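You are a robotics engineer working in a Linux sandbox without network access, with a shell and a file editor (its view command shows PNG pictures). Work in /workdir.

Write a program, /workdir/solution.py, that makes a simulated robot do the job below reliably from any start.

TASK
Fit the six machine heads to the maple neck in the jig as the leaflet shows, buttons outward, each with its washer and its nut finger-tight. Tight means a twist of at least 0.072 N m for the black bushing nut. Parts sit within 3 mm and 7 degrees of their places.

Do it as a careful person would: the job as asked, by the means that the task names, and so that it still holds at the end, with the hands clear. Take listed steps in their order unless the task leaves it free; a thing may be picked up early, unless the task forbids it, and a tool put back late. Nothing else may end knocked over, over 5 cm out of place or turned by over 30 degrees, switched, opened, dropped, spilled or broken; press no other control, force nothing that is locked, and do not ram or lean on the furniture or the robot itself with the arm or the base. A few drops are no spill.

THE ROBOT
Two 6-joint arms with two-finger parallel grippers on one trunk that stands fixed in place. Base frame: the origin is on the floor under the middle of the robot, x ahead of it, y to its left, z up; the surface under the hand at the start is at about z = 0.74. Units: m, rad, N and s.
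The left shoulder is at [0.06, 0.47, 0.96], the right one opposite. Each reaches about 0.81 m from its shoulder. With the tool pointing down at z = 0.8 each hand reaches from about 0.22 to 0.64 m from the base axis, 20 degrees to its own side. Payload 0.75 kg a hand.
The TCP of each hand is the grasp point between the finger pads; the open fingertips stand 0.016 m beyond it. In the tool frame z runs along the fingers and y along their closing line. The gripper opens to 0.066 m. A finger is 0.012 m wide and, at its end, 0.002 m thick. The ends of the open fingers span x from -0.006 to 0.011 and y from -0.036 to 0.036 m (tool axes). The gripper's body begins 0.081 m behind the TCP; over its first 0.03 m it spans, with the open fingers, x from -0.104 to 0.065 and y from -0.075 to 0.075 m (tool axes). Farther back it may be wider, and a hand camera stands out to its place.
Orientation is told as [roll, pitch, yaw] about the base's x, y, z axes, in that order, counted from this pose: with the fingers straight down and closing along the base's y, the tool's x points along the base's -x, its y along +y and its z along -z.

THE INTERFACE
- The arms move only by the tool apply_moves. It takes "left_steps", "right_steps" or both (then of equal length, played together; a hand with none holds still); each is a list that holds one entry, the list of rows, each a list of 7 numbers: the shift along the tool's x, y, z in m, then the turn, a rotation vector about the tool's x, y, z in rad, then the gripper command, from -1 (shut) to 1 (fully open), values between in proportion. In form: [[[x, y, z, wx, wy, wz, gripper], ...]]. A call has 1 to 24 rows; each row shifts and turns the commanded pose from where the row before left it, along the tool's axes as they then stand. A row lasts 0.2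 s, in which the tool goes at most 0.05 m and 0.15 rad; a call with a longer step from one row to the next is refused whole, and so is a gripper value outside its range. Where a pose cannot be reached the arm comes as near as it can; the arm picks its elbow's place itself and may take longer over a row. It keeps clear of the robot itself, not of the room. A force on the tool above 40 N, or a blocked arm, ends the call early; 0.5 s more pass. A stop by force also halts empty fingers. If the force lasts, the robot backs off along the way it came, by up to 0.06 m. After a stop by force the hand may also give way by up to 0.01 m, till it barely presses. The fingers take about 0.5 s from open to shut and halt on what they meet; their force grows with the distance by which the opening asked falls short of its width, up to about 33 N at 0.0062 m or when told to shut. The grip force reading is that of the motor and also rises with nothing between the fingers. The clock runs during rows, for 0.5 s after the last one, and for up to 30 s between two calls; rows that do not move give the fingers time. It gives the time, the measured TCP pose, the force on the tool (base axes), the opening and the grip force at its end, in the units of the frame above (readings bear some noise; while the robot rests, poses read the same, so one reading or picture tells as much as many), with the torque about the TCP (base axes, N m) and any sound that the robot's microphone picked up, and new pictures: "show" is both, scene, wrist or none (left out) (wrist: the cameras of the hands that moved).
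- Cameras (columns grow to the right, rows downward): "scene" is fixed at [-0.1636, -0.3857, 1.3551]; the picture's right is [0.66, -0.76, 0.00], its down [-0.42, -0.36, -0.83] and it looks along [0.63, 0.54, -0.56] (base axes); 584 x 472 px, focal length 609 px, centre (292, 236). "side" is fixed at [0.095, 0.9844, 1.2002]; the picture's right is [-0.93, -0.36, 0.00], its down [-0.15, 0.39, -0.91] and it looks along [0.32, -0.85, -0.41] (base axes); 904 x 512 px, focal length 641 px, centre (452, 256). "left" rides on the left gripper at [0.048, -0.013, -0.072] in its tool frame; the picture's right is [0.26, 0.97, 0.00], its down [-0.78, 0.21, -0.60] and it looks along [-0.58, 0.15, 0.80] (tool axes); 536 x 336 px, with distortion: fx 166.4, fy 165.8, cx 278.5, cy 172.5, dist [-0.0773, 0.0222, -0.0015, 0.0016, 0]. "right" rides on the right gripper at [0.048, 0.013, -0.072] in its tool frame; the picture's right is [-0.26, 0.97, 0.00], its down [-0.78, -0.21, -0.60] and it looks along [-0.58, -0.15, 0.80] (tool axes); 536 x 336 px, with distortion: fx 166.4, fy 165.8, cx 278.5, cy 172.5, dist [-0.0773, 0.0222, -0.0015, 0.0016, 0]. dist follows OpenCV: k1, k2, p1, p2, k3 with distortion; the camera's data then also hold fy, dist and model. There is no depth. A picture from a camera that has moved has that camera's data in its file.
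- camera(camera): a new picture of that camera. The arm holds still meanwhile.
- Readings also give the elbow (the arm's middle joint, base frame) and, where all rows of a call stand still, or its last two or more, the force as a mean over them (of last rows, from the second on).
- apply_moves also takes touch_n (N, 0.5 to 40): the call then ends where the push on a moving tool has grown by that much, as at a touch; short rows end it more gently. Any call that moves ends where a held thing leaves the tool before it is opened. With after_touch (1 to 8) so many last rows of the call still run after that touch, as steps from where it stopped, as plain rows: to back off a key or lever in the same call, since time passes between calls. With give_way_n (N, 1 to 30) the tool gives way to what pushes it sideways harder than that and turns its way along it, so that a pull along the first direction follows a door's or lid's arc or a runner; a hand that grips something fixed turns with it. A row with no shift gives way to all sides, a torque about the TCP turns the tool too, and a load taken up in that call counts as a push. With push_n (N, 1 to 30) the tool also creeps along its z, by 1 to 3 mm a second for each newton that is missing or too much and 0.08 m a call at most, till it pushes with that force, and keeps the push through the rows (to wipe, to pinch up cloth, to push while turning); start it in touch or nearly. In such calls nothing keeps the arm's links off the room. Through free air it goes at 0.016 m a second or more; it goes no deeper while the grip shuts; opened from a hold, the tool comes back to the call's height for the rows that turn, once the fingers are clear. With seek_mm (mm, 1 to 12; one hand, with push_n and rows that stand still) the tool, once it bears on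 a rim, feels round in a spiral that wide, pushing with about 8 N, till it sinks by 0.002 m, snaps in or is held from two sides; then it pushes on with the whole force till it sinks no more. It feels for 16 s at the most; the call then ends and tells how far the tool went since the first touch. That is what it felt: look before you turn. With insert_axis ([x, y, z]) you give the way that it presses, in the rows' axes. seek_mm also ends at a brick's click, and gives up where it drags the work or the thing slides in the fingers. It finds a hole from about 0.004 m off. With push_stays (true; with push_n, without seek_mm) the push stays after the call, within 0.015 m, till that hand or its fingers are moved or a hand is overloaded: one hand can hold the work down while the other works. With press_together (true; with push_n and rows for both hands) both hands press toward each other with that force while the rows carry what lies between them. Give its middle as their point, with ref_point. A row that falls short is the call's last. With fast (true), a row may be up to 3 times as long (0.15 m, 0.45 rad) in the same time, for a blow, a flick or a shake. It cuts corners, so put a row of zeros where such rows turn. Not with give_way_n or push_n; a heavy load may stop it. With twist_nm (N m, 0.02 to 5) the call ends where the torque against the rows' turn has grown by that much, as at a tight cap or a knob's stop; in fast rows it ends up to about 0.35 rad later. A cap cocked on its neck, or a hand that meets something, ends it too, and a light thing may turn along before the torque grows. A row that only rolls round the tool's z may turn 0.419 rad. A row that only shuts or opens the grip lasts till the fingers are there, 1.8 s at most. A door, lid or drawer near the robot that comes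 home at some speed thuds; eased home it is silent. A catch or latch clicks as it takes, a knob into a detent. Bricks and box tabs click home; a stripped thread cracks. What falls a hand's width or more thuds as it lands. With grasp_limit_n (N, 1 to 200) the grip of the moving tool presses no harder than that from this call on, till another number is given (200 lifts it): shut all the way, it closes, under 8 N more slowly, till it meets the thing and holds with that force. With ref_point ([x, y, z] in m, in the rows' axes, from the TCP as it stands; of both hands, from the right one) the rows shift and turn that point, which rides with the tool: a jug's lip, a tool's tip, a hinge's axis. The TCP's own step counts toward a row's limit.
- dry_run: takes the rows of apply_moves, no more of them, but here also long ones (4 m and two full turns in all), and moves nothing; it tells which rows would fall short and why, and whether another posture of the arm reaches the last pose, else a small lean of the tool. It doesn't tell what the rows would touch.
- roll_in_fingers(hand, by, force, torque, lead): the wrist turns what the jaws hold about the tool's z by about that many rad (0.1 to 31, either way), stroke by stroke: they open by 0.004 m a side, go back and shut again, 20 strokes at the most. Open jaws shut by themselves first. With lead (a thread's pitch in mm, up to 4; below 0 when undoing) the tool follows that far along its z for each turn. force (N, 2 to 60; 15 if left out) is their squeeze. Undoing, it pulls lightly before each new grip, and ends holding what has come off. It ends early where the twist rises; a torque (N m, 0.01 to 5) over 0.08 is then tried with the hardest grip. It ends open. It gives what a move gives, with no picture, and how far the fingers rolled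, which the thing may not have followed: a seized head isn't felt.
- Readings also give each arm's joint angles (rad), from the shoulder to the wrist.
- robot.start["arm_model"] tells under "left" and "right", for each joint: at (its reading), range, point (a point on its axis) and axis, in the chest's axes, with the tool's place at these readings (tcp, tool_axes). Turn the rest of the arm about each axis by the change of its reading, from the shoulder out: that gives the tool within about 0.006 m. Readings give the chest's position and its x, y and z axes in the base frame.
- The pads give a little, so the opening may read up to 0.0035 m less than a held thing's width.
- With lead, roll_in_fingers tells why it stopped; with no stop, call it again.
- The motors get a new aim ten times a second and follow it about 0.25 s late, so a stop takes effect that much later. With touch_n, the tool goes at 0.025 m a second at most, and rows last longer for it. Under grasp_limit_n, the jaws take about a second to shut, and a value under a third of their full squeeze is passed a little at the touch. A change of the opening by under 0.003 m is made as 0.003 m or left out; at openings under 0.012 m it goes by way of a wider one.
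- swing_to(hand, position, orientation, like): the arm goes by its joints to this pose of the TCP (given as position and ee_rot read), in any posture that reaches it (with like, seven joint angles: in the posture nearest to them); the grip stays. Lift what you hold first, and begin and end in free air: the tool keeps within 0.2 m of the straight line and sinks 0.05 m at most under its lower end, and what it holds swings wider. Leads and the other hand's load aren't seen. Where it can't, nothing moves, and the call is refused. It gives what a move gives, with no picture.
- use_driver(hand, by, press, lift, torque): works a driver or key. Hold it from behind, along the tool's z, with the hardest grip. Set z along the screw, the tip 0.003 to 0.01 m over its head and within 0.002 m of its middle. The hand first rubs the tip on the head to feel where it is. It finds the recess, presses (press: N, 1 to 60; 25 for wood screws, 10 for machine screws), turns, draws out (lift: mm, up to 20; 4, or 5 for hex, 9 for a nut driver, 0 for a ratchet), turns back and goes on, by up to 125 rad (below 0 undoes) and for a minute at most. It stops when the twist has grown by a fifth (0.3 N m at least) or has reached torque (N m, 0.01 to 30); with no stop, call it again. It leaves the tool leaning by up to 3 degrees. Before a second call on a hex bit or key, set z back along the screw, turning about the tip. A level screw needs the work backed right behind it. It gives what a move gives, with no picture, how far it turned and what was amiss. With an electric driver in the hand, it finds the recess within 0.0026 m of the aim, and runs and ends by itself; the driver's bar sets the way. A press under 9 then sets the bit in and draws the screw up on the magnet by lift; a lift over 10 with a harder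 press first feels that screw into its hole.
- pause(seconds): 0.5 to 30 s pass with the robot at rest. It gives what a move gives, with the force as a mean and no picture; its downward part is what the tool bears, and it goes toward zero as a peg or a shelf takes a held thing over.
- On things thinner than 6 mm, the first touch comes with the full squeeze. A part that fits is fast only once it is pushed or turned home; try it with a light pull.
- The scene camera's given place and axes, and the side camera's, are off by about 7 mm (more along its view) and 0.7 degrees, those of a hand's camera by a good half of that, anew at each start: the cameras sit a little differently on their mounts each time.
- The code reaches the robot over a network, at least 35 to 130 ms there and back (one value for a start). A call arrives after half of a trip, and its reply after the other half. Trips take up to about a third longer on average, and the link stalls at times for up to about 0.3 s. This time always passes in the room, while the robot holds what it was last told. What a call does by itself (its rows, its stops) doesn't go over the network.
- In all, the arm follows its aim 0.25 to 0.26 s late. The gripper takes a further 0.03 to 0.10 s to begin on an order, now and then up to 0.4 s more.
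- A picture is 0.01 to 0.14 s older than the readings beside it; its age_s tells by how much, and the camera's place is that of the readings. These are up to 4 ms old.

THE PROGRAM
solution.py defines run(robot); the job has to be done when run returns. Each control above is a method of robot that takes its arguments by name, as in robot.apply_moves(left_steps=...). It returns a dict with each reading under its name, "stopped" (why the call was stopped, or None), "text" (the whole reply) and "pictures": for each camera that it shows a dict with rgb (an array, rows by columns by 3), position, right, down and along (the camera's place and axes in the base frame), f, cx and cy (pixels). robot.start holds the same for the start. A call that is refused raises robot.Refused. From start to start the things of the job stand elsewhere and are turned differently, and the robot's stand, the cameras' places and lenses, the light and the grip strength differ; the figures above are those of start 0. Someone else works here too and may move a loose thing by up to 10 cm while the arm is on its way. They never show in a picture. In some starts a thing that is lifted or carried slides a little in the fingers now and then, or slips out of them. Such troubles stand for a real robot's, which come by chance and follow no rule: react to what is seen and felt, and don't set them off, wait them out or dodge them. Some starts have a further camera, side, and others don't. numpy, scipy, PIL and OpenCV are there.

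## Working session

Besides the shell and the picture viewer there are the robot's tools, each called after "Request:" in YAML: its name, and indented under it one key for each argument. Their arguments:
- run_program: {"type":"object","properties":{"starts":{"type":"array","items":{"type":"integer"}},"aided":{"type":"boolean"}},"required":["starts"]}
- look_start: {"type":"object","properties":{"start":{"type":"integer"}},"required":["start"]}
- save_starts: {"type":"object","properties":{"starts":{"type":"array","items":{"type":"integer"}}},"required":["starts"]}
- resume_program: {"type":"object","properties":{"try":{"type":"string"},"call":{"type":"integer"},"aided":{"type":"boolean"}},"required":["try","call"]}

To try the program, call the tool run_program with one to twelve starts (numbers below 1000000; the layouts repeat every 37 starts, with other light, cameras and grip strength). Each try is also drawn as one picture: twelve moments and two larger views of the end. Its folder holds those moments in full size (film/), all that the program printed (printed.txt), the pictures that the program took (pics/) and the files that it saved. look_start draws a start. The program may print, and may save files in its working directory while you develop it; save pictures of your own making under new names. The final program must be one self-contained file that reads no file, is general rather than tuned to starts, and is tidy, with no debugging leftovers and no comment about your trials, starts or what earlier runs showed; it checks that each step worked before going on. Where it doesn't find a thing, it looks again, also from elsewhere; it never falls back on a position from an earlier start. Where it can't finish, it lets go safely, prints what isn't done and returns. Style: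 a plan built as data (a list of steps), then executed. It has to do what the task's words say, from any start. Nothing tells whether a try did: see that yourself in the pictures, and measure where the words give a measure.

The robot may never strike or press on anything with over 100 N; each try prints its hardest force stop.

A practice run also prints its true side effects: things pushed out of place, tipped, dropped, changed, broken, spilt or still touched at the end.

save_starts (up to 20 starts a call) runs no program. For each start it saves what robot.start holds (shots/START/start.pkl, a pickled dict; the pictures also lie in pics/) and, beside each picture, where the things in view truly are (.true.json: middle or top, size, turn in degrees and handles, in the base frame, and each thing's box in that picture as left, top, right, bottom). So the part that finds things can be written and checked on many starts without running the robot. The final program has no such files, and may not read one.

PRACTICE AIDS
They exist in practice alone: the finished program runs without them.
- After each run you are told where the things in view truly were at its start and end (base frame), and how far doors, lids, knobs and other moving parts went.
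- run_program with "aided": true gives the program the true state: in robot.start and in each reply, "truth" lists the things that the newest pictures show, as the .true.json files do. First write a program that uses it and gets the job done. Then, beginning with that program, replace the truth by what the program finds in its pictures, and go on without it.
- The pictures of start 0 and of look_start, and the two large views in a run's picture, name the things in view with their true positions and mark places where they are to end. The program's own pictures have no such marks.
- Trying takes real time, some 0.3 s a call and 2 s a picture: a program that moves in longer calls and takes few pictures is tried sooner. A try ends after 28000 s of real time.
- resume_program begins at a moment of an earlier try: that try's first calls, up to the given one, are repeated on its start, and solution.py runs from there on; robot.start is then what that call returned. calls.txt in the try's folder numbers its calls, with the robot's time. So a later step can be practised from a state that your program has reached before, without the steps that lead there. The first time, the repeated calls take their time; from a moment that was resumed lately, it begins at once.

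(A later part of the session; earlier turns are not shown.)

```bash
cd /workdir && cat src/e_cell.py src/f_plan.py
```

```text
# ---------------------------------------------------------------------------------------------- the cell

TRAVEL_HEIGHT, HOVER = 0.115, 0.03


class Cell:
    """Both arms, calibrated against the jig, and their ways across the bench."""

    def __init__(self, robot):
        self.robot = robot
        self.arms = [Arm(robot, "left"), Arm(robot, "right")]
        self.sightings, self.mounts, self.parked = [], {}, set()
        self.views = []

    def other(self, arm):
        return self.arms[1 - self.arms.index(arm)]

    def nearer(self, place):
        return min(self.arms, key=lambda arm: np.linalg.norm(place - arm.root))

    def park(self, arm):
        if arm not in self.parked:
            self.travel(arm, frame(arm.root * [1, 1, 0] + [0.3, -0.1 * np.sign(arm.shoulder[1]), 0.26], hand_axes(0.0)), yields=False)
            self.parked.add(arm)

    def rise(self, arm, height):
        """Straight up, drawing in toward the shoulder where the arm's reach asks for it."""
        pose = arm.pose
        if pose[2, 3] < height - 5 * MM:
            first = self.within_reach(arm, shifted(pose, min(HOVER, height - pose[2, 3]) * UP), min(arm.q[2], 0.4), 0.02)
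            arm.move(first, self.within_reach(arm, shifted(pose, (height - pose[2, 3]) * UP)), stride=0.02)

    @staticmethod
    def within_reach(arm, pose, elbow=0.52, slack=-0.02):
        inward = unit((arm.root - pose[:3, 3]) * [1, 1, 0])
        for way in np.arange(0, 0.1, MM):
            q = arm.solve(shifted(pose, way * inward), slack)
            if q is not None and q[2] >= elbow:
                return shifted(pose, way * inward)
        return pose

    def travel(self, arm, goal, height=TRAVEL_HEIGHT, yields=True, **options):
        """Up, across by the joints and down to `goal`; the other arm makes room first."""
        if yields:
            self.park(self.other(arm))
        self.parked.discard(arm)
        self.rise(arm, height)
        above = self.within_reach(arm, shifted(goal, max(0.0, height - goal[2, 3]) * UP))
        path = arm.arc(arm.joints_for(above), height - 5 * MM)
        if not np.allclose(above, goal):
            path += path[-1:] + arm.line([goal], 0.02, start=path[-1])
        if arm.follow(path, **options):
            raise Setback(f"the {arm.side} arm was stopped on its way: {arm.reply['stopped']}")

    def vantage(self, arm, target, distance, swing=0.0, tilt=0.0, aside=0.0):
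        """A reachable pose from which the camera has `target` clear of the fingers."""
        sight = unit(np.array([-0.2, aside, 1.0]))
        heading = heading_of(target - arm.root)
        options = itertools.product(np.arange(tilt, 49 * DEG, 3 * DEG), (1.0, 0.75, 0.5, 0.25, 0.0), np.arange(0, 0.2, 0.015))
        for lean, share, back in sorted(options, key=lambda o: o[0] + abs(swing) * (1 - o[1]) + 8 * o[2]):
            axes = hand_axes(heading + swing * share, lean)
            camera = target - axes @ sight * (distance + back)
            pose = frame(camera - axes @ (arm.mount[:3, 3] - TCP_TO_TIPS[:3, 3]), axes)
            pose[2, 3] = max(pose[2, 3], 0.075)
            q = arm.solve(pose)
            if q is not None and q[2] > BENT + 0.03:
                return pose
        raise Setback(f"the {arm.side} camera cannot look at {np.round(target, 3)}")

    def snap(self, arm, pose, **options):
        self.travel(arm, pose, rest=3, look=True, **options)
        return arm.seen()

    def find_jig(self):
        """Look over the bench until the plate is seen, and move the frame's origin under it."""
        for (x, tilt), (arm, y) in itertools.product([(0.36, 8), (0.44, 22), (0.3, 0)], zip(self.arms[::-1], (-0.12, 0.12))):
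            view = self.snap(arm, frame([x, y, 0.25], hand_axes(0.0, tilt * DEG)))
            score, plate = spot_plate(view, np.arange(0.25, 0.8, 2 * MM), np.arange(-0.4, 0.4, 2 * MM))
            if score > 0.75 and fit_plate(view, inverse(plate) @ view.pose):
                for each in self.arms:
                    each.base = inverse(plate) @ each.base
                return
        raise Setback("the jig's plate is not in sight")

    def sight_plate(self, view, doubt):
        """Add the view to the calibration if it shows the plate within `doubt` of where it is expected."""
        score, plate = spot_plate(view, np.arange(-0.06 - doubt, 0.06 + doubt, 2 * MM), np.arange(-0.084 - doubt, 0.084 + doubt, 2 * MM))
        fit = fit_plate(view, inverse(plate) @ view.pose) if score > 0.6 else None
        if fit:
            self.sightings.append((view, *fit))
        return bool(fit)

    def calibrate(self):
        looks = [(0.26, 0, 10, 0.0, 66), (0.22, 70, 5, 0.0, 40), (0.27, 35, 35, -0.2, 20), (0.20, 0, 0, 0.15, 66),
                 (0.24, -35, 35, 0.2, 30), (0.22, -75, 5, 0.0, 50), (0.30, -50, 20, -0.2, 14), (0.20, 10, 42, 0.0, 66)]
        self.sightings, self.views = [], []
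        for arm in self.arms[::-1]:
            views = []
            for distance, swing, tilt, aside, opening in looks:
                arm.opening = opening * MM
                views.append(self.snap(arm, self.vantage(arm, PLATE_TOP * UP, distance, swing * DEG, tilt * DEG, aside), height=0.075))
            if sum(self.sight_plate(view, 0.03) for view in views) < 5:
                raise Setback(f"the {arm.side} camera does not make out the plate")
            self.mounts[arm] = fit_fingers(views)
            self.views += views
        self.recalibrate()

    def recalibrate(self):
        calibrate(self.arms, self.sightings, self.mounts)
        for view in self.views:
            view.locate()

    def register(self, view):
        """Take the view's pose from the plate, if it shows, and keep the sighting; gives the change of pose."""
        fit = fit_plate(view, view.pose, (4, 3, 2, 2))
        change = fit[0] @ inverse(view.pose) if fit else np.eye(4)
        view.pose, view.tips = change @ view.pose, change @ view.tips
        if fit and view.q[2] > BENT - 0.02:
            self.sightings.append((view, *fit))
        return change

    def look_at(self, place, distance=0.21, swing=0.0, arm=None):
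        arm = arm or self.nearer(place)
        arm.opening = FULL_OPENING
        return self.snap(arm, self.vantage(arm, np.asarray(place, float), distance, swing), height=0.1)



# ------------------------------------------------------------------------------------------ choosing grips

def slab(x0, x1, y0, y1, top):
    return np.array([[x, y, top] for x in (x0, x1) for y in (y0, y1)])


BOARD_TOP, POCKET_FLOOR, REST_TOP, REST_FRONT, REST_BACK = 8 * MM, 12 * MM, 24 * MM, 0.515, 0.56
NUT_SEAT, THREAD_START, ROUND_POST, POST_TOP = 40 * MM, 46.2 * MM, 53.5 * MM, 59 * MM
FIXTURES = [slab(-0.043, 0.043, 0.07, 0.572, BOARD_TOP),       # the jig's board,
            slab(-0.051, 0.051, -0.077, 0.077, PLATE_TOP),     # its pocket plate
            slab(-0.041, 0.041, REST_FRONT, REST_BACK, REST_TOP),          # and its heel rest
            slab(-0.17, -0.16, -0.108, 0.186, RAIL_TOP),        # the rail along the bench's front
            slab(-0.25, 0.3, 0.695, 0.84, 0.04)]               # the parts of another job


class Ground:
    """How high things stand on the bench, widened by a narrow, a fair and a wide margin."""
    STEP, CORNER, SHAPE = 1.5 * MM, np.array([-0.5, -0.45]), (580, 880)
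    MARGINS, PRICES = (1.5 * MM, 4.5 * MM, 9 * MM), (np.inf, 2.5, 0.6)

    def __init__(self, blocks):
        heights = np.zeros(self.SHAPE, np.float32)
        for block in sorted(blocks, key=lambda block: block[:, 2].max()):
            cv2.fillConvexPoly(heights, cv2.convexHull(self.cells(block)[:, ::-1].copy()), float(block[:, 2].max()))
        sizes = [2 * round(margin / self.STEP) + 1 for margin in self.MARGINS]
        self.levels = [heights] + [cv2.dilate(heights, cv2.getStructuringElement(cv2.MORPH_ELLIPSE, (size, size))) for size in sizes]

    def cells(self, points):
        return np.clip(np.round((points[:, :2] - self.CORNER) / self.STEP), 0, np.array(self.SHAPE) - 1).astype(np.int32)

    def top(self, points, widened=0):
        return self.levels[widened][tuple(self.cells(np.atleast_2d(points)).T)]

    def bears(self, place):
        """Tells whether a part may lie flat at `place`."""
        return self.top(place + prism(ring(3, 6), 0)).min() - MM < place[2] < self.top(place, 1)[0] + MM

    def props(self, place):
        """Tells whether there is a step at `place` that a part may lean on."""
        around = self.top(place + prism(ring(11), 0))
        return (np.abs(around - place[2]) < MM).any() and self.top(place, 3)[0] > place[2] + 3 * MM

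    def crowding(self, points, floor=0.0):
        """The price of having the hand's `points` near things that stand out above `floor`."""
        cells = tuple(self.cells(points).T)
        for level, margin, price in zip(self.levels[1:], self.MARGINS, self.PRICES):
            if (level[cells] > np.maximum(floor + MM, points[:, 2] - min(0.6 * margin, 2.5 * MM))).any():
                return price
        return 0.0


@functools.cache
def hand_points(*openings):
    """Points on the fingers, the gripper's face and the camera, in the frame of the fingertips."""
    points = [[x, y, -0.093] for x in np.linspace(-0.107, 0.063, 18) for y in np.linspace(-0.076, 0.076, 16)]
    points += [[0.055, y, -0.084] for y in np.linspace(-0.035, 0.035, 8)]
    for opening, side, back in itertools.product(openings, (-1, 1), np.array([0, 3, 7, 12, 18, 25, 33, 42, 52, 64, 78]) * MM):
        a, b, c, d = finger_corners(opening, side, back)[4:]
        count = 3 + int(back / 0.012)
        points += [*np.linspace(a, b, count), *np.linspace(c, d, count), *np.linspace(a, c, count)[1:-1], *np.linspace(b, d, count)[1:-1]]
    return np.array(points)


Grip = namedtuple("Grip", "opening width force lowest")
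GRIPS = {HEAD.name: Grip(24 * MM, 7.8 * MM, 200, 17 * MM), WASHER.name: Grip(27 * MM, 16.2 * MM, 12, 0.0), NUT.name: Grip(25 * MM, 13.3 * MM, 20, 0.0)}
HEADINGS, TILTS = np.arange(0, 360, 7.5) * DEG, np.arange(0, 49, 6) * DEG
TIP_HALF = 4.93 * MM


def grip_pose(kind, place, heading, tilt):
    """The fingertips' pose for taking a part that stands at `place`. Flat parts are taken with the tips' low corners."""
    back = TIP_HALF * {HEAD.name: 0.0, NUT.name: min(1.0, tilt / (40 * DEG)), WASHER.name: min(1.0, tilt / (15 * DEG))}[kind.name]
    lift = GRIPS[kind.name].lowest + TIP_HALF * np.sin(tilt)
    return frame(place + lift * UP + back * np.cos(tilt) * along(heading), hand_axes(heading, tilt))


def strain(arm, pose):
    """How badly the arm is placed for fine work at `pose`."""
    q = arm.solve(pose)
    above = None if q is None else arm.solve(shifted(pose, HOVER * UP))
    if above is None:
        return np.inf
    elbow = 4 * max(0.0, 0.72 - q[2]) + 25 * max(0.0, BENT - q[2]) + 10 * max(0.0, BENT - above[2])
    return elbow + 8 * max(0.0, q[1] - 1.08) + 3 * max(0.0, 0.5 - q[4]) + 0.1 * abs(q[5]) + 0.1 * abs(q[3]) + 4 * max(0.0, abs(q[5]) - 2.7)


def grip_costs(arm, kind, place, ground):
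    """The cost of each tilt (rows) and heading (columns) of the hand at a part that stands at `place`."""
    grip, costs = GRIPS[kind.name], np.full((len(TILTS), len(HEADINGS)), np.inf)
    if np.hypot(*(place - arm.root)[:2]) < 0.79:
        points = hand_points(grip.opening, grip.width)
        for (i, tilt), (j, heading) in itertools.product(enumerate(TILTS), enumerate(HEADINGS)):
            pose = grip_pose(kind, place, heading, tilt)
            cost = strain(arm, pose)
            if cost < np.inf:
                costs[i, j] = cost + ground.crowding(apply(pose, points), place[2]) + 2.0 * tilt ** 2 + 0.5 * tilt
    return costs


def foothold(part):
    """The place at which the part is taken: a leaning washer is taken on its low side, clear of its prop."""
    aside = 6 * MM * along(heading_of(part.pose[:, 2])) * (part.leans and part.kind is WASHER)
    return np.r_[(part.place + aside)[:2], part.floor]


def taking_costs(arm, part, ground):
    """Like `grip_costs`; at a flat part both fingertips have to find something to stand on."""
    place, costs = foothold(part), grip_costs(arm, part.kind, foothold(part), ground)
    if part.kind is not HEAD:
        sideways = np.array([along(heading + np.pi / 2) for heading in HEADINGS]) * GRIPS[part.kind.name].opening / 2
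        costs[:, np.minimum(ground.top(place + sideways, 1), ground.top(place - sideways, 1)) < part.floor - MM] += 6.0
        costs += (part.leans or part.floor > 0) * 3.0 * TILTS[:, None] + part.leans * 8.0 * np.abs(np.sin(HEADINGS - heading_of(part.pose[:, 2])))
    return costs


Carry = namedtuple("Carry", "cost arm part tilt heading turn target")
Carry.__doc__ = "Take `part` with `arm` at this `tilt` and `heading`, `turn` the hand about the vertical and put the part at the place `target`."


def best_carry(arm, part, taking, target, leaving):
    """Join the costs of `taking` the part and of `leaving` it at the pose `target`; only a head has to keep to its yaw."""
    def turned(costs, angle):
        return np.maximum(*(np.roll(costs, -int(rounded_off(angle / HEADINGS[1])), axis=1) for rounded_off in (np.floor, np.ceil)))

    if part.kind is NUT:
        taking = np.where(np.abs(wrap(HEADINGS - part.yaw, NUT.period)) <= HEADINGS[1] / 2 + 1e-9, taking, np.inf)
    if part.kind is HEAD:
        turn = heading_of(target[:, 0]) - part.yaw
        costs, headings = np.hstack([taking + turned(leaving, turn), turned(taking, -turn) + leaving]), np.r_[HEADINGS, HEADINGS - turn]
    else:
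        costs, headings = taking + leaving.min(1, keepdims=True), HEADINGS
    i, j = np.unravel_index(costs.argmin(), costs.shape)
    if part.kind is not HEAD:
        turn = HEADINGS[leaving[i].argmin()] - HEADINGS[j]
    return Carry(costs[i, j], arm, part, TILTS[i], headings[j], turn, target[:3, 3])


def stroke_costs(costs, steps):
    """From the `costs` of single poses, those of clockwise strokes over so many `steps`, by the heading at which they start."""
    return np.max([np.roll(costs, step, axis=1) for step in range(steps + 1)], axis=0)


def cheapest(options):
    return min(options, key=lambda option: option[0])


def neck_hold(spot, pitch, roll):
    """The fingertips' pose on the neck, in its frame: leaning by `pitch` toward the headstock and by `roll` across."""
    height = max(9 * MM, 1.5 * MM + 32 * MM * np.sin(roll) + TIP_HALF * np.sin(pitch))
    return frame([(19 * MM - height) * np.tan(roll), spot, height], rot_y(-roll) @ hand_axes(-np.pi / 2, pitch))


def best_hold(arm, ground, spots, pitches, course):
    """The hold that suits all of the neck's `course`: (pose, where along the neck it is propped, whether it rises)."""
    def cost(spot, pitch, roll):
        hold, total = neck_hold(spot, pitch, roll), 0.5 * pitch + 6 * roll ** 2 + roll
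        for pose, prop, rises in course:
            tips = pose @ hold
            q = arm.solve(tips)
            if q is None:
                return np.inf
            torque = 15 * wrist_reach(q) + borne(spot, prop) * np.hypot(*(tips[:3, 3] - arm.root)[:2])
            total += (min(strain(arm, tips), 6) + min(ground.crowding(apply(tips, hand_points(0.05))), 30)) / len(course)
            total += 2 * max(0.0, torque - (10.6 if rises else 11.6)) ** 2
        return total

    options = itertools.product(spots, pitches * DEG, np.arange(0, 25, 3) * DEG)
    price, choice = min((cost(*option), option) for option in options)
    if price == np.inf:
        raise Setback("the neck is out of reach")
    log('hold', round(price, 2), choice[0], round(choice[1] / DEG), round(choice[2] / DEG))
    return neck_hold(*choice)


def borne(spot, prop):
    """The part of the neck's weight that a hand at `spot` bears while the neck is propped at `prop`."""
    return NECK_WEIGHT * (NECK_BALANCE - prop) / (spot - prop)


NECK_SHIFT, HEEL_LANE, OVER_POSTS = 0.12, 0.095, 0.076
HEADSTOCK_HOLDS = (0.17, 0.2, 0.23), np.arange(20, 41, 5)


def heel_course(neck):
    """The neck's way while its heel is drawn along the jig and laid on the rest; the headstock trails on the bench."""
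    length = 0.6
    tip = apply(neck, [0, NECK_TIP, 0]) * [1, 1, 0]
    heel, end = apply(neck, [0, NECK_TIP + length, 0]) * [1, 1, 0], NECK_SHIFT + NECK_TIP + length - 0.012
    beside = max(heel[1], end - 0.035)
    course = [(neck, NECK_TIP, False)]
    for goal in np.array([[min(heel[0], HEEL_LANE + 0.02), heel[1], 0.008], [HEEL_LANE, beside, 0.010], [HEEL_LANE, beside, 0.048],
                          [-0.018, end, 0.048], [-0.018, end, 0.027]]):
        for point in np.linspace(heel, goal, 12):
            tip = (point - length * unit(point - tip)) * [1, 1, 0]
        course.append((lying(tip, goal, NECK_TIP), NECK_TIP, goal[2] > 0.04))
        heel = goal
    return course


def headstock_course(neck):
    """The neck's way from beside the plate to over the posts, while its heel slides on the rest."""
    x, y, z = neck[:3, 3]
    prop = apply(neck, [0, (REST_BACK - y) / neck[1, 1], 0]) * [1, 1, 0] + REST_TOP * UP
    out = max(x, 0.094)
    return [(neck, REST_FRONT - y, False), (lying([out, y, z + 2 * MM], prop + 2 * MM * UP), REST_FRONT - y, False),
            (lying([out, y, OVER_POSTS], prop), REST_BACK - y, True), (lying([0, y, OVER_POSTS], prop), REST_BACK - y, True),
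            (lying([0, 0, OVER_POSTS], [0, REST_BACK, REST_TOP]), REST_BACK, False)]


def aside_course(neck):
    """The way of a neck that lies on the posts, up and back to beside the plate."""
    prop = REST_BACK - neck[1, 3]
    lifted = lying(neck[:3, 3] * [1, 1, 0] + OVER_POSTS * UP, apply(neck, [0, prop, 0]))
    aside = lying([0.11, NECK_SHIFT, 4 * MM], [0, REST_BACK, REST_TOP])
    return [(neck, prop, False), (lifted, prop, True), *headstock_course(aside)[-2::-1]]
```

```bash
cd /workdir && cat src/g_job.py
```

```text
# ------------------------------------------------------------------------------------ finding and carrying

SEATS = [frame(pocket - np.sign(pocket[0]) * np.array([2 * MM, 0, 0]) + POCKET_FLOOR * UP, rot_z(0.0 if pocket[0] > 0 else np.pi))
         for pocket in POCKETS]
POSTS = [seat[:3, 3] * [1, 1, 0] for seat in SEATS]
NECK_HOME = frame(REST_TOP * UP)
MISSEATED = [frame(4 * MM * UP, rot_z(yaw)) for yaw in np.arange(-20, 21, 5) * DEG] + [
    frame(2 * MM * UP + 1.5 * MM * along(way), rot(-lean * along(way + np.pi / 2))) for way in np.arange(8) * np.pi / 4 for lean in (0.15, 0.25)]
SURVEY = [(-0.13, 0.6), (-0.13, 0.44), (0.05, 0.4), (-0.13, 0.28), (0.05, 0.18), (-0.13, 0.12), (-0.13, -0.02), (-0.13, -0.14), (0.06, -0.12)]
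BENCH_X, BENCH_Y = np.arange(-0.25, 0.17, 1.25 * MM), np.arange(-0.23, 0.69, 1.25 * MM)
SPOTS = [np.array([x, y, 0.0]) for x in (-0.13, -0.115, -0.1) for y in np.arange(-0.15, 0.4, 0.015)]
RELAY_PRICE, KERB_X = 3.0, -0.1
TOUCH, PUSH = 3.0, 4.5      # N
TURNING_HEIGHT, NUT_OPENING, TIGHTENING_GRIP, LEAD = 43 * MM, 23 * MM, 27, MM / (2 * np.pi)
START_STEPS, STROKE_STEPS = (2, 4, 8, 12), (2, 4, 6, 8, 16, 24)


def blocks_of(part):
    return [apply(part.pose, piece.corners) for piece in part.kind.pieces if not piece.hole]


def footprint(kind, pose):
    return np.vstack(blocks_of(Part(kind, pose))) * [1, 1, 0]


def apart(a, b):
    return np.hypot(*(a - b)[:2])


def tilt_index(pose):
    return np.abs(TILTS - np.arccos(min(1.0, -pose[2, 2]))).argmin()


class Job(Cell):
    """What is known of the parts, and the steps that fit them."""

    def __init__(self, robot):
        super().__init__(robot)
        self.loose, self.fitted, self.neck = [], {}, None
        self.hand = None            # the arm that holds a small part, the part and its pose in the fingers
        self.trail = []             # the way that the hand has come with the neck
        self.misses = []            # the places and headings of grips that failed
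        self.taken_spots = []       # spots that looked free and were not
        self.doubts = 0             # above zero while the heads in the plate need another look
        self.counts = Counter()

    def count(self, *what):
        """How often `what` has come up, this time included."""
        self.counts[what] += 1
        return self.counts[what]

    def ground(self, *without, more=()):
        trunk = apply(self.arms[0].base, slab(-0.1, 0.175, -0.7, 0.7, 0.84))
        parts = [part for part in [*self.loose, *self.fitted.values(), self.neck, *more] if part and part not in without]
        return Ground(FIXTURES + [trunk] + [block for part in parts for block in blocks_of(part)])

    def lacking(self, kind):
        return len(POSTS) - sum(part.kind is kind for part in [*self.loose, *self.fitted.values()])

    def loose_in(self, views, ys, keen=True):
        def disproved(part):
            return part.quality < 0.92 and sum(apart(part.place, place) < 0.012 for place, _ in self.misses) > 1

        seen = find_parts(views, BENCH_X, ys, self.ground(*self.loose, *self.fitted.values()), keen)
        return [part for part in seen if not disproved(part) and all(apart(part.place, done.place) > 0.011 for done in self.fitted.values())]

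    def note(self, parts):
        """Keep the best sightings, and no more of a kind than there can be."""
        self.loose = []
        for part in distinct(parts):
            self.loose += [part] * (self.lacking(part.kind) > 0)

    def survey(self, kinds=(HEAD, WASHER, NUT)):
        """Look over the bench, and again from elsewhere while parts of these kinds are lacking."""
        views, self.views, self.loose = self.views, [], []
        aside = 0.3 * (self.count("survey") % 3 - 1)
        for shift, swing in ((0.0, 0.0), (0.07, 0.6), (-0.04, -0.6)):
            views += [self.look_at([x, y + shift, 0], swing=swing + aside) for x, y in SURVEY + [(0.0, 0.0)] * bool(self.fitted)]
            if self.neck is None:
                self.find_neck(views)
            self.note(self.loose_in(views, BENCH_Y, keen=swing != 0 or bool(self.fitted)) + self.loose)
            log('survey', [self.lacking(kind) for kind in (HEAD, WASHER, NUT)], [(p.kind.name[-4:], mm(p.place), round(p.quality, 2), 'leans' * int(p.leans)) for p in self.loose if p.quality < 0.9 or p.leans or p.floor])
            dump_views(views)
            if all(self.lacking(kind) <= 0 for kind in kinds):
                return

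    def look_round(self, place):
        """Look again at the bench round `place`, and take what is seen there for what was known."""
        views = [self.look_at(np.clip(place * [1, 1, 0] + [0, y, 0], [-0.13, -0.14, 0], [0.06, 0.6, 0])) for y in (-0.06, 0.06)]
        seen = self.loose_in(views, BENCH_Y[np.abs(BENCH_Y - place[1]) < 0.2])
        self.note(seen + [part for part in self.loose if apart(part.place, place) > 0.05 and not any(covers(other, part.place) for other in seen)])
        log('looked round', mm(place), [self.lacking(kind) for kind in (HEAD, WASHER, NUT)], [(p.kind.name[-4:], mm(p.place), round(p.quality, 2), 'leans' * int(p.leans)) for p in seen if apart(p.place, place) < 0.12])

    def free_spots(self, kind, ground, count=6):
        """Clear places on the bench that both hands reach well."""
        room = np.vstack([prism(ring(radius), 0) for radius in (0, 8, 15, 22 if kind is HEAD else 18)])
        spots = sorted(SPOTS, key=lambda spot: max(np.linalg.norm(spot - arm.root) for arm in self.arms) + 0.05 * min(ground.crowding(spot + room), 99))
        chosen = []
        for spot in spots:
            if all(apart(spot, other) > 0.028 for other in chosen) and all(apart(spot, other) > 0.04 for other in self.taken_spots):
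                chosen.append(spot)
        return chosen[:count]

    def ways_to_take(self, parts):
        """The costs of all grips, by arm and part; those that have failed before cost more."""
        taking = {(arm, part): taking_costs(arm, part, ground) for part in parts for ground in [self.ground(part)] for arm in self.arms}
        for ((_, part), costs), (place, heading) in itertools.product(taking.items(), self.misses):
            costs += (apart(part.place, place) < 0.012) * (1.0 + 2.0 * (np.abs(wrap(HEADINGS - heading)) < 25 * DEG))
        return taking

    def relays(self, kind, taking, target=None, leaving=None):
        """Carries to free spots, with the cost of getting the part from there to `target` counted in."""
        ground = self.ground()
        for spot in self.free_spots(kind, ground):
            there = {arm: grip_costs(arm, kind, spot, ground) for arm in self.arms}
            for yaw in HEADINGS[::2] if kind is HEAD else [0.0]:
                laid = Part(kind, frame(spot, rot_z(yaw)))
                onward = cheapest([best_carry(arm, laid, there[arm], target, leaving[arm]) for arm in self.arms]).cost if leaving else 0.0
                first = cheapest([best_carry(arm, part, costs, laid.pose, there[arm]) for (arm, part), costs in taking.items()])
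                yield first._replace(cost=first.cost + onward + RELAY_PRICE + ground.crowding(footprint(kind, laid.pose)))

    def plan_carry(self, kind, target, leaving):
        """The best way to get a loose part to `target`; it may first lead to a spot where the part is handed over or turned."""
        if not any(part.kind is kind for part in self.loose) and self.count("search", len(self.fitted)) <= 3:
            self.survey([kind])
        parts = [part for part in self.loose if part.kind is kind]
        taking = self.ways_to_take([part for part in parts if part.floor > RAIL_TOP + 2 * MM] or parts)
        options = [Carry(np.inf, *[None] * 6)]
        options += [best_carry(arm, part, costs, target, leaving[arm]) for (arm, part), costs in taking.items()
                    if not part.leans and not (kind is HEAD and part.floor > 0)]
        if taking and cheapest(options).cost > RELAY_PRICE + min(costs.min() for costs in leaving.values()) + 1.0:
            options += self.relays(kind, taking, target, leaving)
        carry = cheapest(options)
        if carry.cost == np.inf:
            self.loose = [part for part in self.loose if part.kind is not kind]
            raise Setback(f"no {kind.name} is found within reach")
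        return carry

    def fetch(self, kind, target, leaving):
        """Pick up a part that is to go to the pose `target`; gives the axes that the part is to have there."""
        for _ in range(4):
            carry = self.plan_carry(kind, target, leaving)
            goal = self.pick_up(carry)
            if np.array_equal(carry.target, target[:3, 3]):
                return goal[:3, :3]
            self.lay_down(goal)
        raise Setback(f"the {kind.name} does not come within reach")

    def make_room(self):
        """Move parts that the filled jig would shut in to free spots."""
        heads, neck = [Part(HEAD, seat) for seat in SEATS], Part(NECK, NECK_HOME)
        for part in [part for part in self.loose if part.place[0] > KERB_X]:
            later = self.ground(part, more=heads) if part.kind is HEAD else self.ground(part, self.neck, more=heads + [neck])
            if min(taking_costs(arm, part, later).min() for arm in self.arms) > 2.0:
                carry = cheapest(self.relays(part.kind, self.ways_to_take([part])))
                if carry.cost < np.inf:
                    self.lay_down(self.pick_up(carry))

    def relocate(self, part, view, radius=7 * MM):
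        model = HEAD_ON_PLATE if part.kind is HEAD and part.floor > 0 else part.kind
        score, pose = seek(view, Part(model, part.pose), radius, (-0.1, 0.0, 0.1) if model.period else (0.0,))
        found = fit_part([view], Part(model, pose), ON_BENCH * [1, 1, 0.2, 1, 1, 1])
        log('  hover', mm(found.place - part.place), round(score, 2), round(found.quality, 2), tru(view.arm, part.kind.name, part.place))
        if found.quality < 0.5:
            self.misses.append((part.place.copy(), hand_heading(view.tips)))
            self.look_round(part.place)
            raise Setback(f"the {part.kind.name} is not where it was")
        part.pose, part.quality = found.pose, found.quality

    def touch_down(self, arm, goal, start=0.0, look=False):
        """Lower the fingertips toward `goal`, from `start` above it, until they come no lower; they keep bearing down."""
        arm.move(shifted(goal, start * UP), stride=0.002, free=False)
        for _ in range(20):
            before = arm.pose[2, 3] - goal[2, 3]
            arm.press(TOUCH, shifted(goal, before * UP) if before > 3 * MM else None, look=look)
            log('  touch', mm(arm.pose[:3, 3] - goal[:3, 3]), np.round(arm.efforts(), 1))
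            if arm.pose[2, 3] - goal[2, 3] > before - 0.6 * MM or before < -5 * MM:
                return

    def pick_up(self, carry):
        """Grip and lift the part; gives the pose that it is to have at the carry's target."""
        arm, part, yaw = carry.arm, carry.part, carry.part.yaw
        kind, grip = part.kind, GRIPS[part.kind.name]
        log('carry', kind.name, round(carry.cost, 1), arm.side, round(carry.tilt / DEG), round(carry.heading / DEG), round(wrap(carry.turn) / DEG), mm(part.place), mm(carry.target))
        if not part.leans and kind is not HEAD:
            part.pose = frame(foothold(part), rot_z(yaw))

        def goal():
            heading = carry.heading + (wrap(part.yaw - yaw) if kind is HEAD else wrap(part.yaw - carry.heading, kind.period) if kind is NUT else 0)
            return grip_pose(kind, apply(part.pose, grip.lowest * UP) - grip.lowest * UP if kind is HEAD else foothold(part), heading, carry.tilt)

        arm.opening = grip.opening
        self.relocate(part, self.snap(arm, shifted(goal(), (HOVER + 8 * MM * (kind is HEAD)) * UP)))
        for height in (HOVER - 8 * MM, 10 * MM, 4 * MM):
            arm.move(shifted(goal(), height * UP), stride=0.005)
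        if kind is HEAD:
            arm.move(goal(), stride=0.002, free=False)
        else:
            self.stand_astride(arm, part, goal)
        held = inverse(arm.pose) @ (frame(part.place * [1, 1, 0] + part.floor * UP, rot_z(part.yaw)) if kind is not HEAD else part.pose)
        width = arm.grip(0.0, force=grip.force)
        log('  gripped', mm(width), mm(held[:3, 3]), mm((inverse(arm.pose) @ part.pose)[:3, 3]))
        if abs(width - grip.width) > 2 * MM:
            arm.grip(grip.opening)
            self.misses.append((part.place.copy(), carry.heading))
            self.look_round(part.place)
            raise Setback(f"the fingers missed the {kind.name}")
        self.loose.remove(part)
        self.hand = (arm, part, frame(held[:3, 3] * [1, 0, 1], held[:3, :3]))
        if kind is HEAD and part.floor == 0:
            arm.move(shifted(arm.pose, 15 * MM * UP), stride=0.005, rest=3, look=True)
            self.insist(arm.seen())
        return frame(carry.target, rot_z(carry.turn + (yaw if kind is HEAD else part.yaw + wrap(carry.heading - hand_heading(arm.pose)))))

    def stand_astride(self, arm, part, goal):
        """Set the fingertips down on both sides of a flat part; `goal` gives their pose for the part as it is last seen."""
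        for attempt in range(3):
            if attempt:
                arm.move(shifted(goal(), 5 * MM * UP), stride=0.003)
            arm.settle(shifted(goal(), 4 * MM * UP), across=1.0 * MM, height=2.5 * MM, turn=2 * DEG, tries=3)
            self.touch_down(arm, goal(), look=True)
            view = arm.seen()
            found = fit_part([view], part, ON_BENCH * [0.25, 0.25, 0.2, 1, 1, 0.2], (2, 1.5, 1), finger_blocks(view))
            log('  near', mm(found.place - part.place), round(found.quality, 2))
            if found.quality > 0.6:
                part.pose = found.pose
            miss = (inverse(goal()) @ arm.pose)[:3, 3]
            if abs(miss[0]) < 1.6 * MM * -goal()[2, 2] and abs(miss[1]) < 2.5 * MM and arm.pose[2, 3] < goal()[2, 3] + 1.5 * MM:
                return

    def check_grip(self):
        arm, part, _ = self.hand
        if arm.width < GRIPS[part.kind.name].width - 3.6 * MM:
            raise Setback(f"the {part.kind.name} slipped out of the fingers")

    def inspect(self, view):
        """Tells whether the view shows the held part well; if so, takes its pose in the fingers from there."""
        self.check_grip()
        arm, part, held = self.hand
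        best = in_fingers(view, part.kind, held)
        log('  in hand', mm(rot_z(-hand_heading(view.tips)) @ (best.pose - view.tips @ held)[:3, 3]), np.round(rotvec(view.tips[:3, :3].T @ best.pose[:3, :3] @ held[:3, :3].T) / DEG), round(best.quality, 2), mm(arm.width), mm(best.place), tru(arm, part.kind.name, best.place))
        if best.quality > 0.52:
            seen = inverse(view.tips) @ best.pose
            self.hand = (arm, part, frame(seen[:3, 3], held[:3, :3]) if part.kind is WASHER else seen)
        return best.quality > 0.52

    def insist(self, view):
        """Have the held part taken afresh if it does not show well; where that does not help, the light is at fault."""
        if not self.inspect(view) and self.count("slid", len(self.fitted)) % 3:
            raise Setback(f"the {self.hand[1].kind.name} does not sit well in the fingers")

    def holding_at(self, pose, rise=0.0):
        """The fingertips' pose that has the held part `rise` above `pose`."""
        return shifted(pose @ inverse(self.hand[2]), rise * UP)

    def carried(self):
        return self.hand[0].pose @ self.hand[2]

    def headroom(self, goal):
        """The least height at which the held part goes to the fingertip pose `goal`. Flat parts go low, as they roll if they fall far."""
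        (arm, part, _), ground = self.hand, self.ground()
        for height in (0.032, 0.05, 0.078) if part.kind is not HEAD else ():
            way = arm.arc(arm.joints_for(self.within_reach(arm, shifted(goal, (height - goal[2, 3]) * UP))), height)
            way = np.linspace([arm.q, *way[:-1]], way, 4).reshape(-1, 6)
            poses = [shifted(pose, (max(height, pose[2, 3]) - 0.014 - pose[2, 3]) * UP) for pose in map(arm.pose_at, way)]
            if not any(ground.crowding(apply(pose, hand_points(0.02))) for pose in poses):
                return height
        return TRAVEL_HEIGHT

    def bring(self, pose):
        """Carry the held part to `pose`; gives a view of it there."""
        goal = self.holding_at(pose)
        view = self.snap(self.hand[0], goal, height=self.headroom(goal))
        self.check_grip()
        return view

    def let_go(self, pose):
        self.check_grip()
        (arm, part, _), self.hand = self.hand, None
        arm.grip(GRIPS[part.kind.name].opening)
        return Part(part.kind, pose, 1.0)

    def lay_down(self, pose, wary=True):
        """Set the held part on the bench; where it may hang lower than known, the hand feels its way down."""
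        arm, part, _ = self.hand
        sure = self.inspect(self.bring(shifted(pose, (0.04 if part.kind is HEAD else 0.02) * UP)))
        clear = 0.03 if part.kind is HEAD and not sure else 6 * MM
        arm.move(self.holding_at(pose, clear + 2 * MM), stride=0.005)
        self.touch_down(arm, self.holding_at(pose), clear - 4 * MM)
        arm.follow([arm.q], free=False)
        if wary and self.carried()[2, 3] > 4 * MM:
            self.taken_spots.append(pose[:3, 3])
            raise Setback(f"the {part.kind.name} does not come down on the bench")
        sure &= self.carried()[2, 3] < 2.5 * MM
        self.loose.append(self.let_go(frame(self.carried()[:3, 3] * [1, 1, 0], rot_z(heading_of(self.carried()[:, 0])))))
        self.rise(arm, 0.075)
        if not sure:
            self.look_round(pose[:3, 3])

    def put_aside(self):
        """Lay the held part on a free spot."""
        def cost(pose):
            hand = self.holding_at(pose)
            crowding = ground.crowding(footprint(part.kind, pose)) + ground.crowding(apply(hand, hand_points(grip.opening, grip.width)))
            return strain(arm, hand) + min(crowding, 20)

        (arm, part, _), ground = self.hand, self.ground()
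        grip = GRIPS[part.kind.name]
        self.lay_down(min((frame(spot, rot_z(yaw)) for spot in self.free_spots(part.kind, ground) for yaw in HEADINGS), key=cost), wary=False)

    def recover(self):
        """After a setback: put down what is held, and look for what has fallen."""
        if self.trail:
            self.take_neck_back()
        if self.hand and self.hand[0].width > 3 * MM:
            self.put_aside()
        if self.hand:
            (arm, part, _), self.hand = self.hand, None
            place = arm.pose[:3, 3]
            log('LOST', part.kind.name, mm(place), tru(arm, part.kind.name, place))
            self.doubts += part.kind is HEAD
            arm.grip(GRIPS[part.kind.name].opening)
            self.look_round(place)

    def stand_clear(self):
        for arm in sorted(self.arms, key=lambda arm: -arm.pose[2, 3]):
            arm.grip(max(arm.opening, NUT_OPENING))
            self.park(arm)

    # Machine heads.

    def sight_seat(self, seat, view):
        """See that the held head has not slid; gives the seat where the arm's readings have it."""
        arm, _, held = self.hand
        seat = shifted(seat, apply(inverse(self.register(view)), seat[:3, 3]) - seat[:3, 3])
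        seen = fit_part([view], Part(HEAD_ON_PLATE, view.tips @ held), np.r_[[0.4 * MM] * 3, [0.01] * 3], (2, 1.5, 1), hidden_by=finger_blocks(view))
        log('  at seat', mm(seat[:3, 3]), round(seen.quality, 2), mm((inverse(view.tips) @ seen.pose - held)[:3, 3]), mm(arm.width), tru(arm, 'head', seen.place))
        if seen.quality < 0.25:
            raise Setback("the machine head has slid in the fingers")
        return seat

    def lower_head(self, seat):
        """Work the held head into its pocket, down to the floor."""
        def sunk():
            log('   ', mm(untwist(inverse(seat) @ self.carried()) * [1, 1, 1, .0573, .0573, .0573]), np.round(arm.efforts(), 1), tru(arm, 'head', seat[:3, 3]))
            return self.carried()[2, 3] < seat[2, 3] + 1.3 * MM

        arm = self.hand[0]
        for radius, turn in ((2.0 * MM, 0.0), (2.0 * MM, 1.5 * DEG), (3.0 * MM, -1.5 * DEG)):
            aim = seat @ frame(axes=rot_z(turn))
            arm.move(self.holding_at(aim, 7.5 * MM), stride=0.004)
            arm.settle(self.holding_at(aim, 6.5 * MM), across=0.4 * MM, height=1.5 * MM, turn=0.7 * DEG)
            sunk()
            arm.move(self.holding_at(aim, -0.5 * MM), stride=0.0015, free=False)
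            if sunk():
                return
            drift = np.clip((self.carried() - aim)[:3, 3] * [1, 1, 0], -2.5 * MM, 2.5 * MM)
            arm.stir(self.holding_at(aim, -0.5 * MM), aim[:3, 3], spiral(radius) - drift)
            sunk()
            arm.move(self.holding_at(aim, -1.5 * MM), stride=0.002, free=False)
            if sunk():
                return
        raise Setback("the machine head does not go into its pocket")

    def check_heads(self):
        """Look at the plate with both hands; a head that is not down in its pocket counts as loose again."""
        swing = 0.5 * ((self.doubts % 3) - 1)
        views = [self.look_at(PLATE_TOP * UP, 0.17, swing, arm) for arm in sorted(self.arms, key=lambda arm: arm in self.parked)]
        for view in views:
            self.register(view)

        def shows(model, seat):
            others = [block for head in self.fitted.values() if head.pose is not seat for block in blocks_of(head)]
            quality = fit_part(views, Part(model, seat), np.r_[0.4 * MM, 0.4 * MM, 0.1 * MM, 0.003, 0.003, 0.02], (2, 1.5, 1), hidden_by=others).quality
            log('  shows', model.name, mm(seat[:2, 3]), round(quality, 2), tru(views[-1].arm, 'head', seat[:3, 3] * [1.7, 1, 3])) if quality < 0.85 else 0
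            return quality > 0.63

        amiss = [key for key, head in self.fitted.items() if not shows(HEAD_IN_POCKET, head.pose)]
        for key in amiss:
            seat = self.fitted[key].pose
            head = best_of([(views, Part(HEAD_ON_PLATE, seat @ way)) for way in MISSEATED], np.r_[2 * MM, 2 * MM, MM, 0.04, 0.04, 0.1], 6 * MM)
            log('  amiss', key, mm(untwist(inverse(seat) @ head.pose)), round(head.quality, 2))
            if head.quality > SURE and (head.place[2] > POCKET_FLOOR + MM or head.pose[2, 2] < np.cos(4 * DEG)):
                del self.fitted[key]
                self.loose.append(Part(HEAD, head.pose, head.quality, head.place[2]))
            elif shows(EMPTY_POCKET, seat):
                del self.fitted[key]
                self.look_round(seat[:3, 3])
        self.doubts = (self.doubts + 1) * bool(amiss)
        if amiss:
            raise Setback("a machine head does not sit in its pocket")

    def seat_head(self, rank):
        """The pockets are filled from the farthest to the nearest, so that no hand has to reach over a post."""
        index = sorted(range(len(SEATS)), key=lambda k: -np.linalg.norm(POSTS[k] - self.nearer(POSTS[k]).root))[rank]
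        if (HEAD.name, index) not in self.fitted:
            seat, ground = SEATS[index], self.ground(*[part for part in self.loose if part.floor > RAIL_TOP + 2 * MM])
            self.fetch(HEAD, seat, {arm: grip_costs(arm, HEAD, seat[:3, 3], ground) for arm in self.arms})
            self.lower_head(self.sight_seat(seat, self.bring(shifted(seat, 0.032 * UP))))
            self.fitted[HEAD.name, index], self.doubts = self.let_go(seat), 1
        if self.doubts:
            self.check_heads()
```

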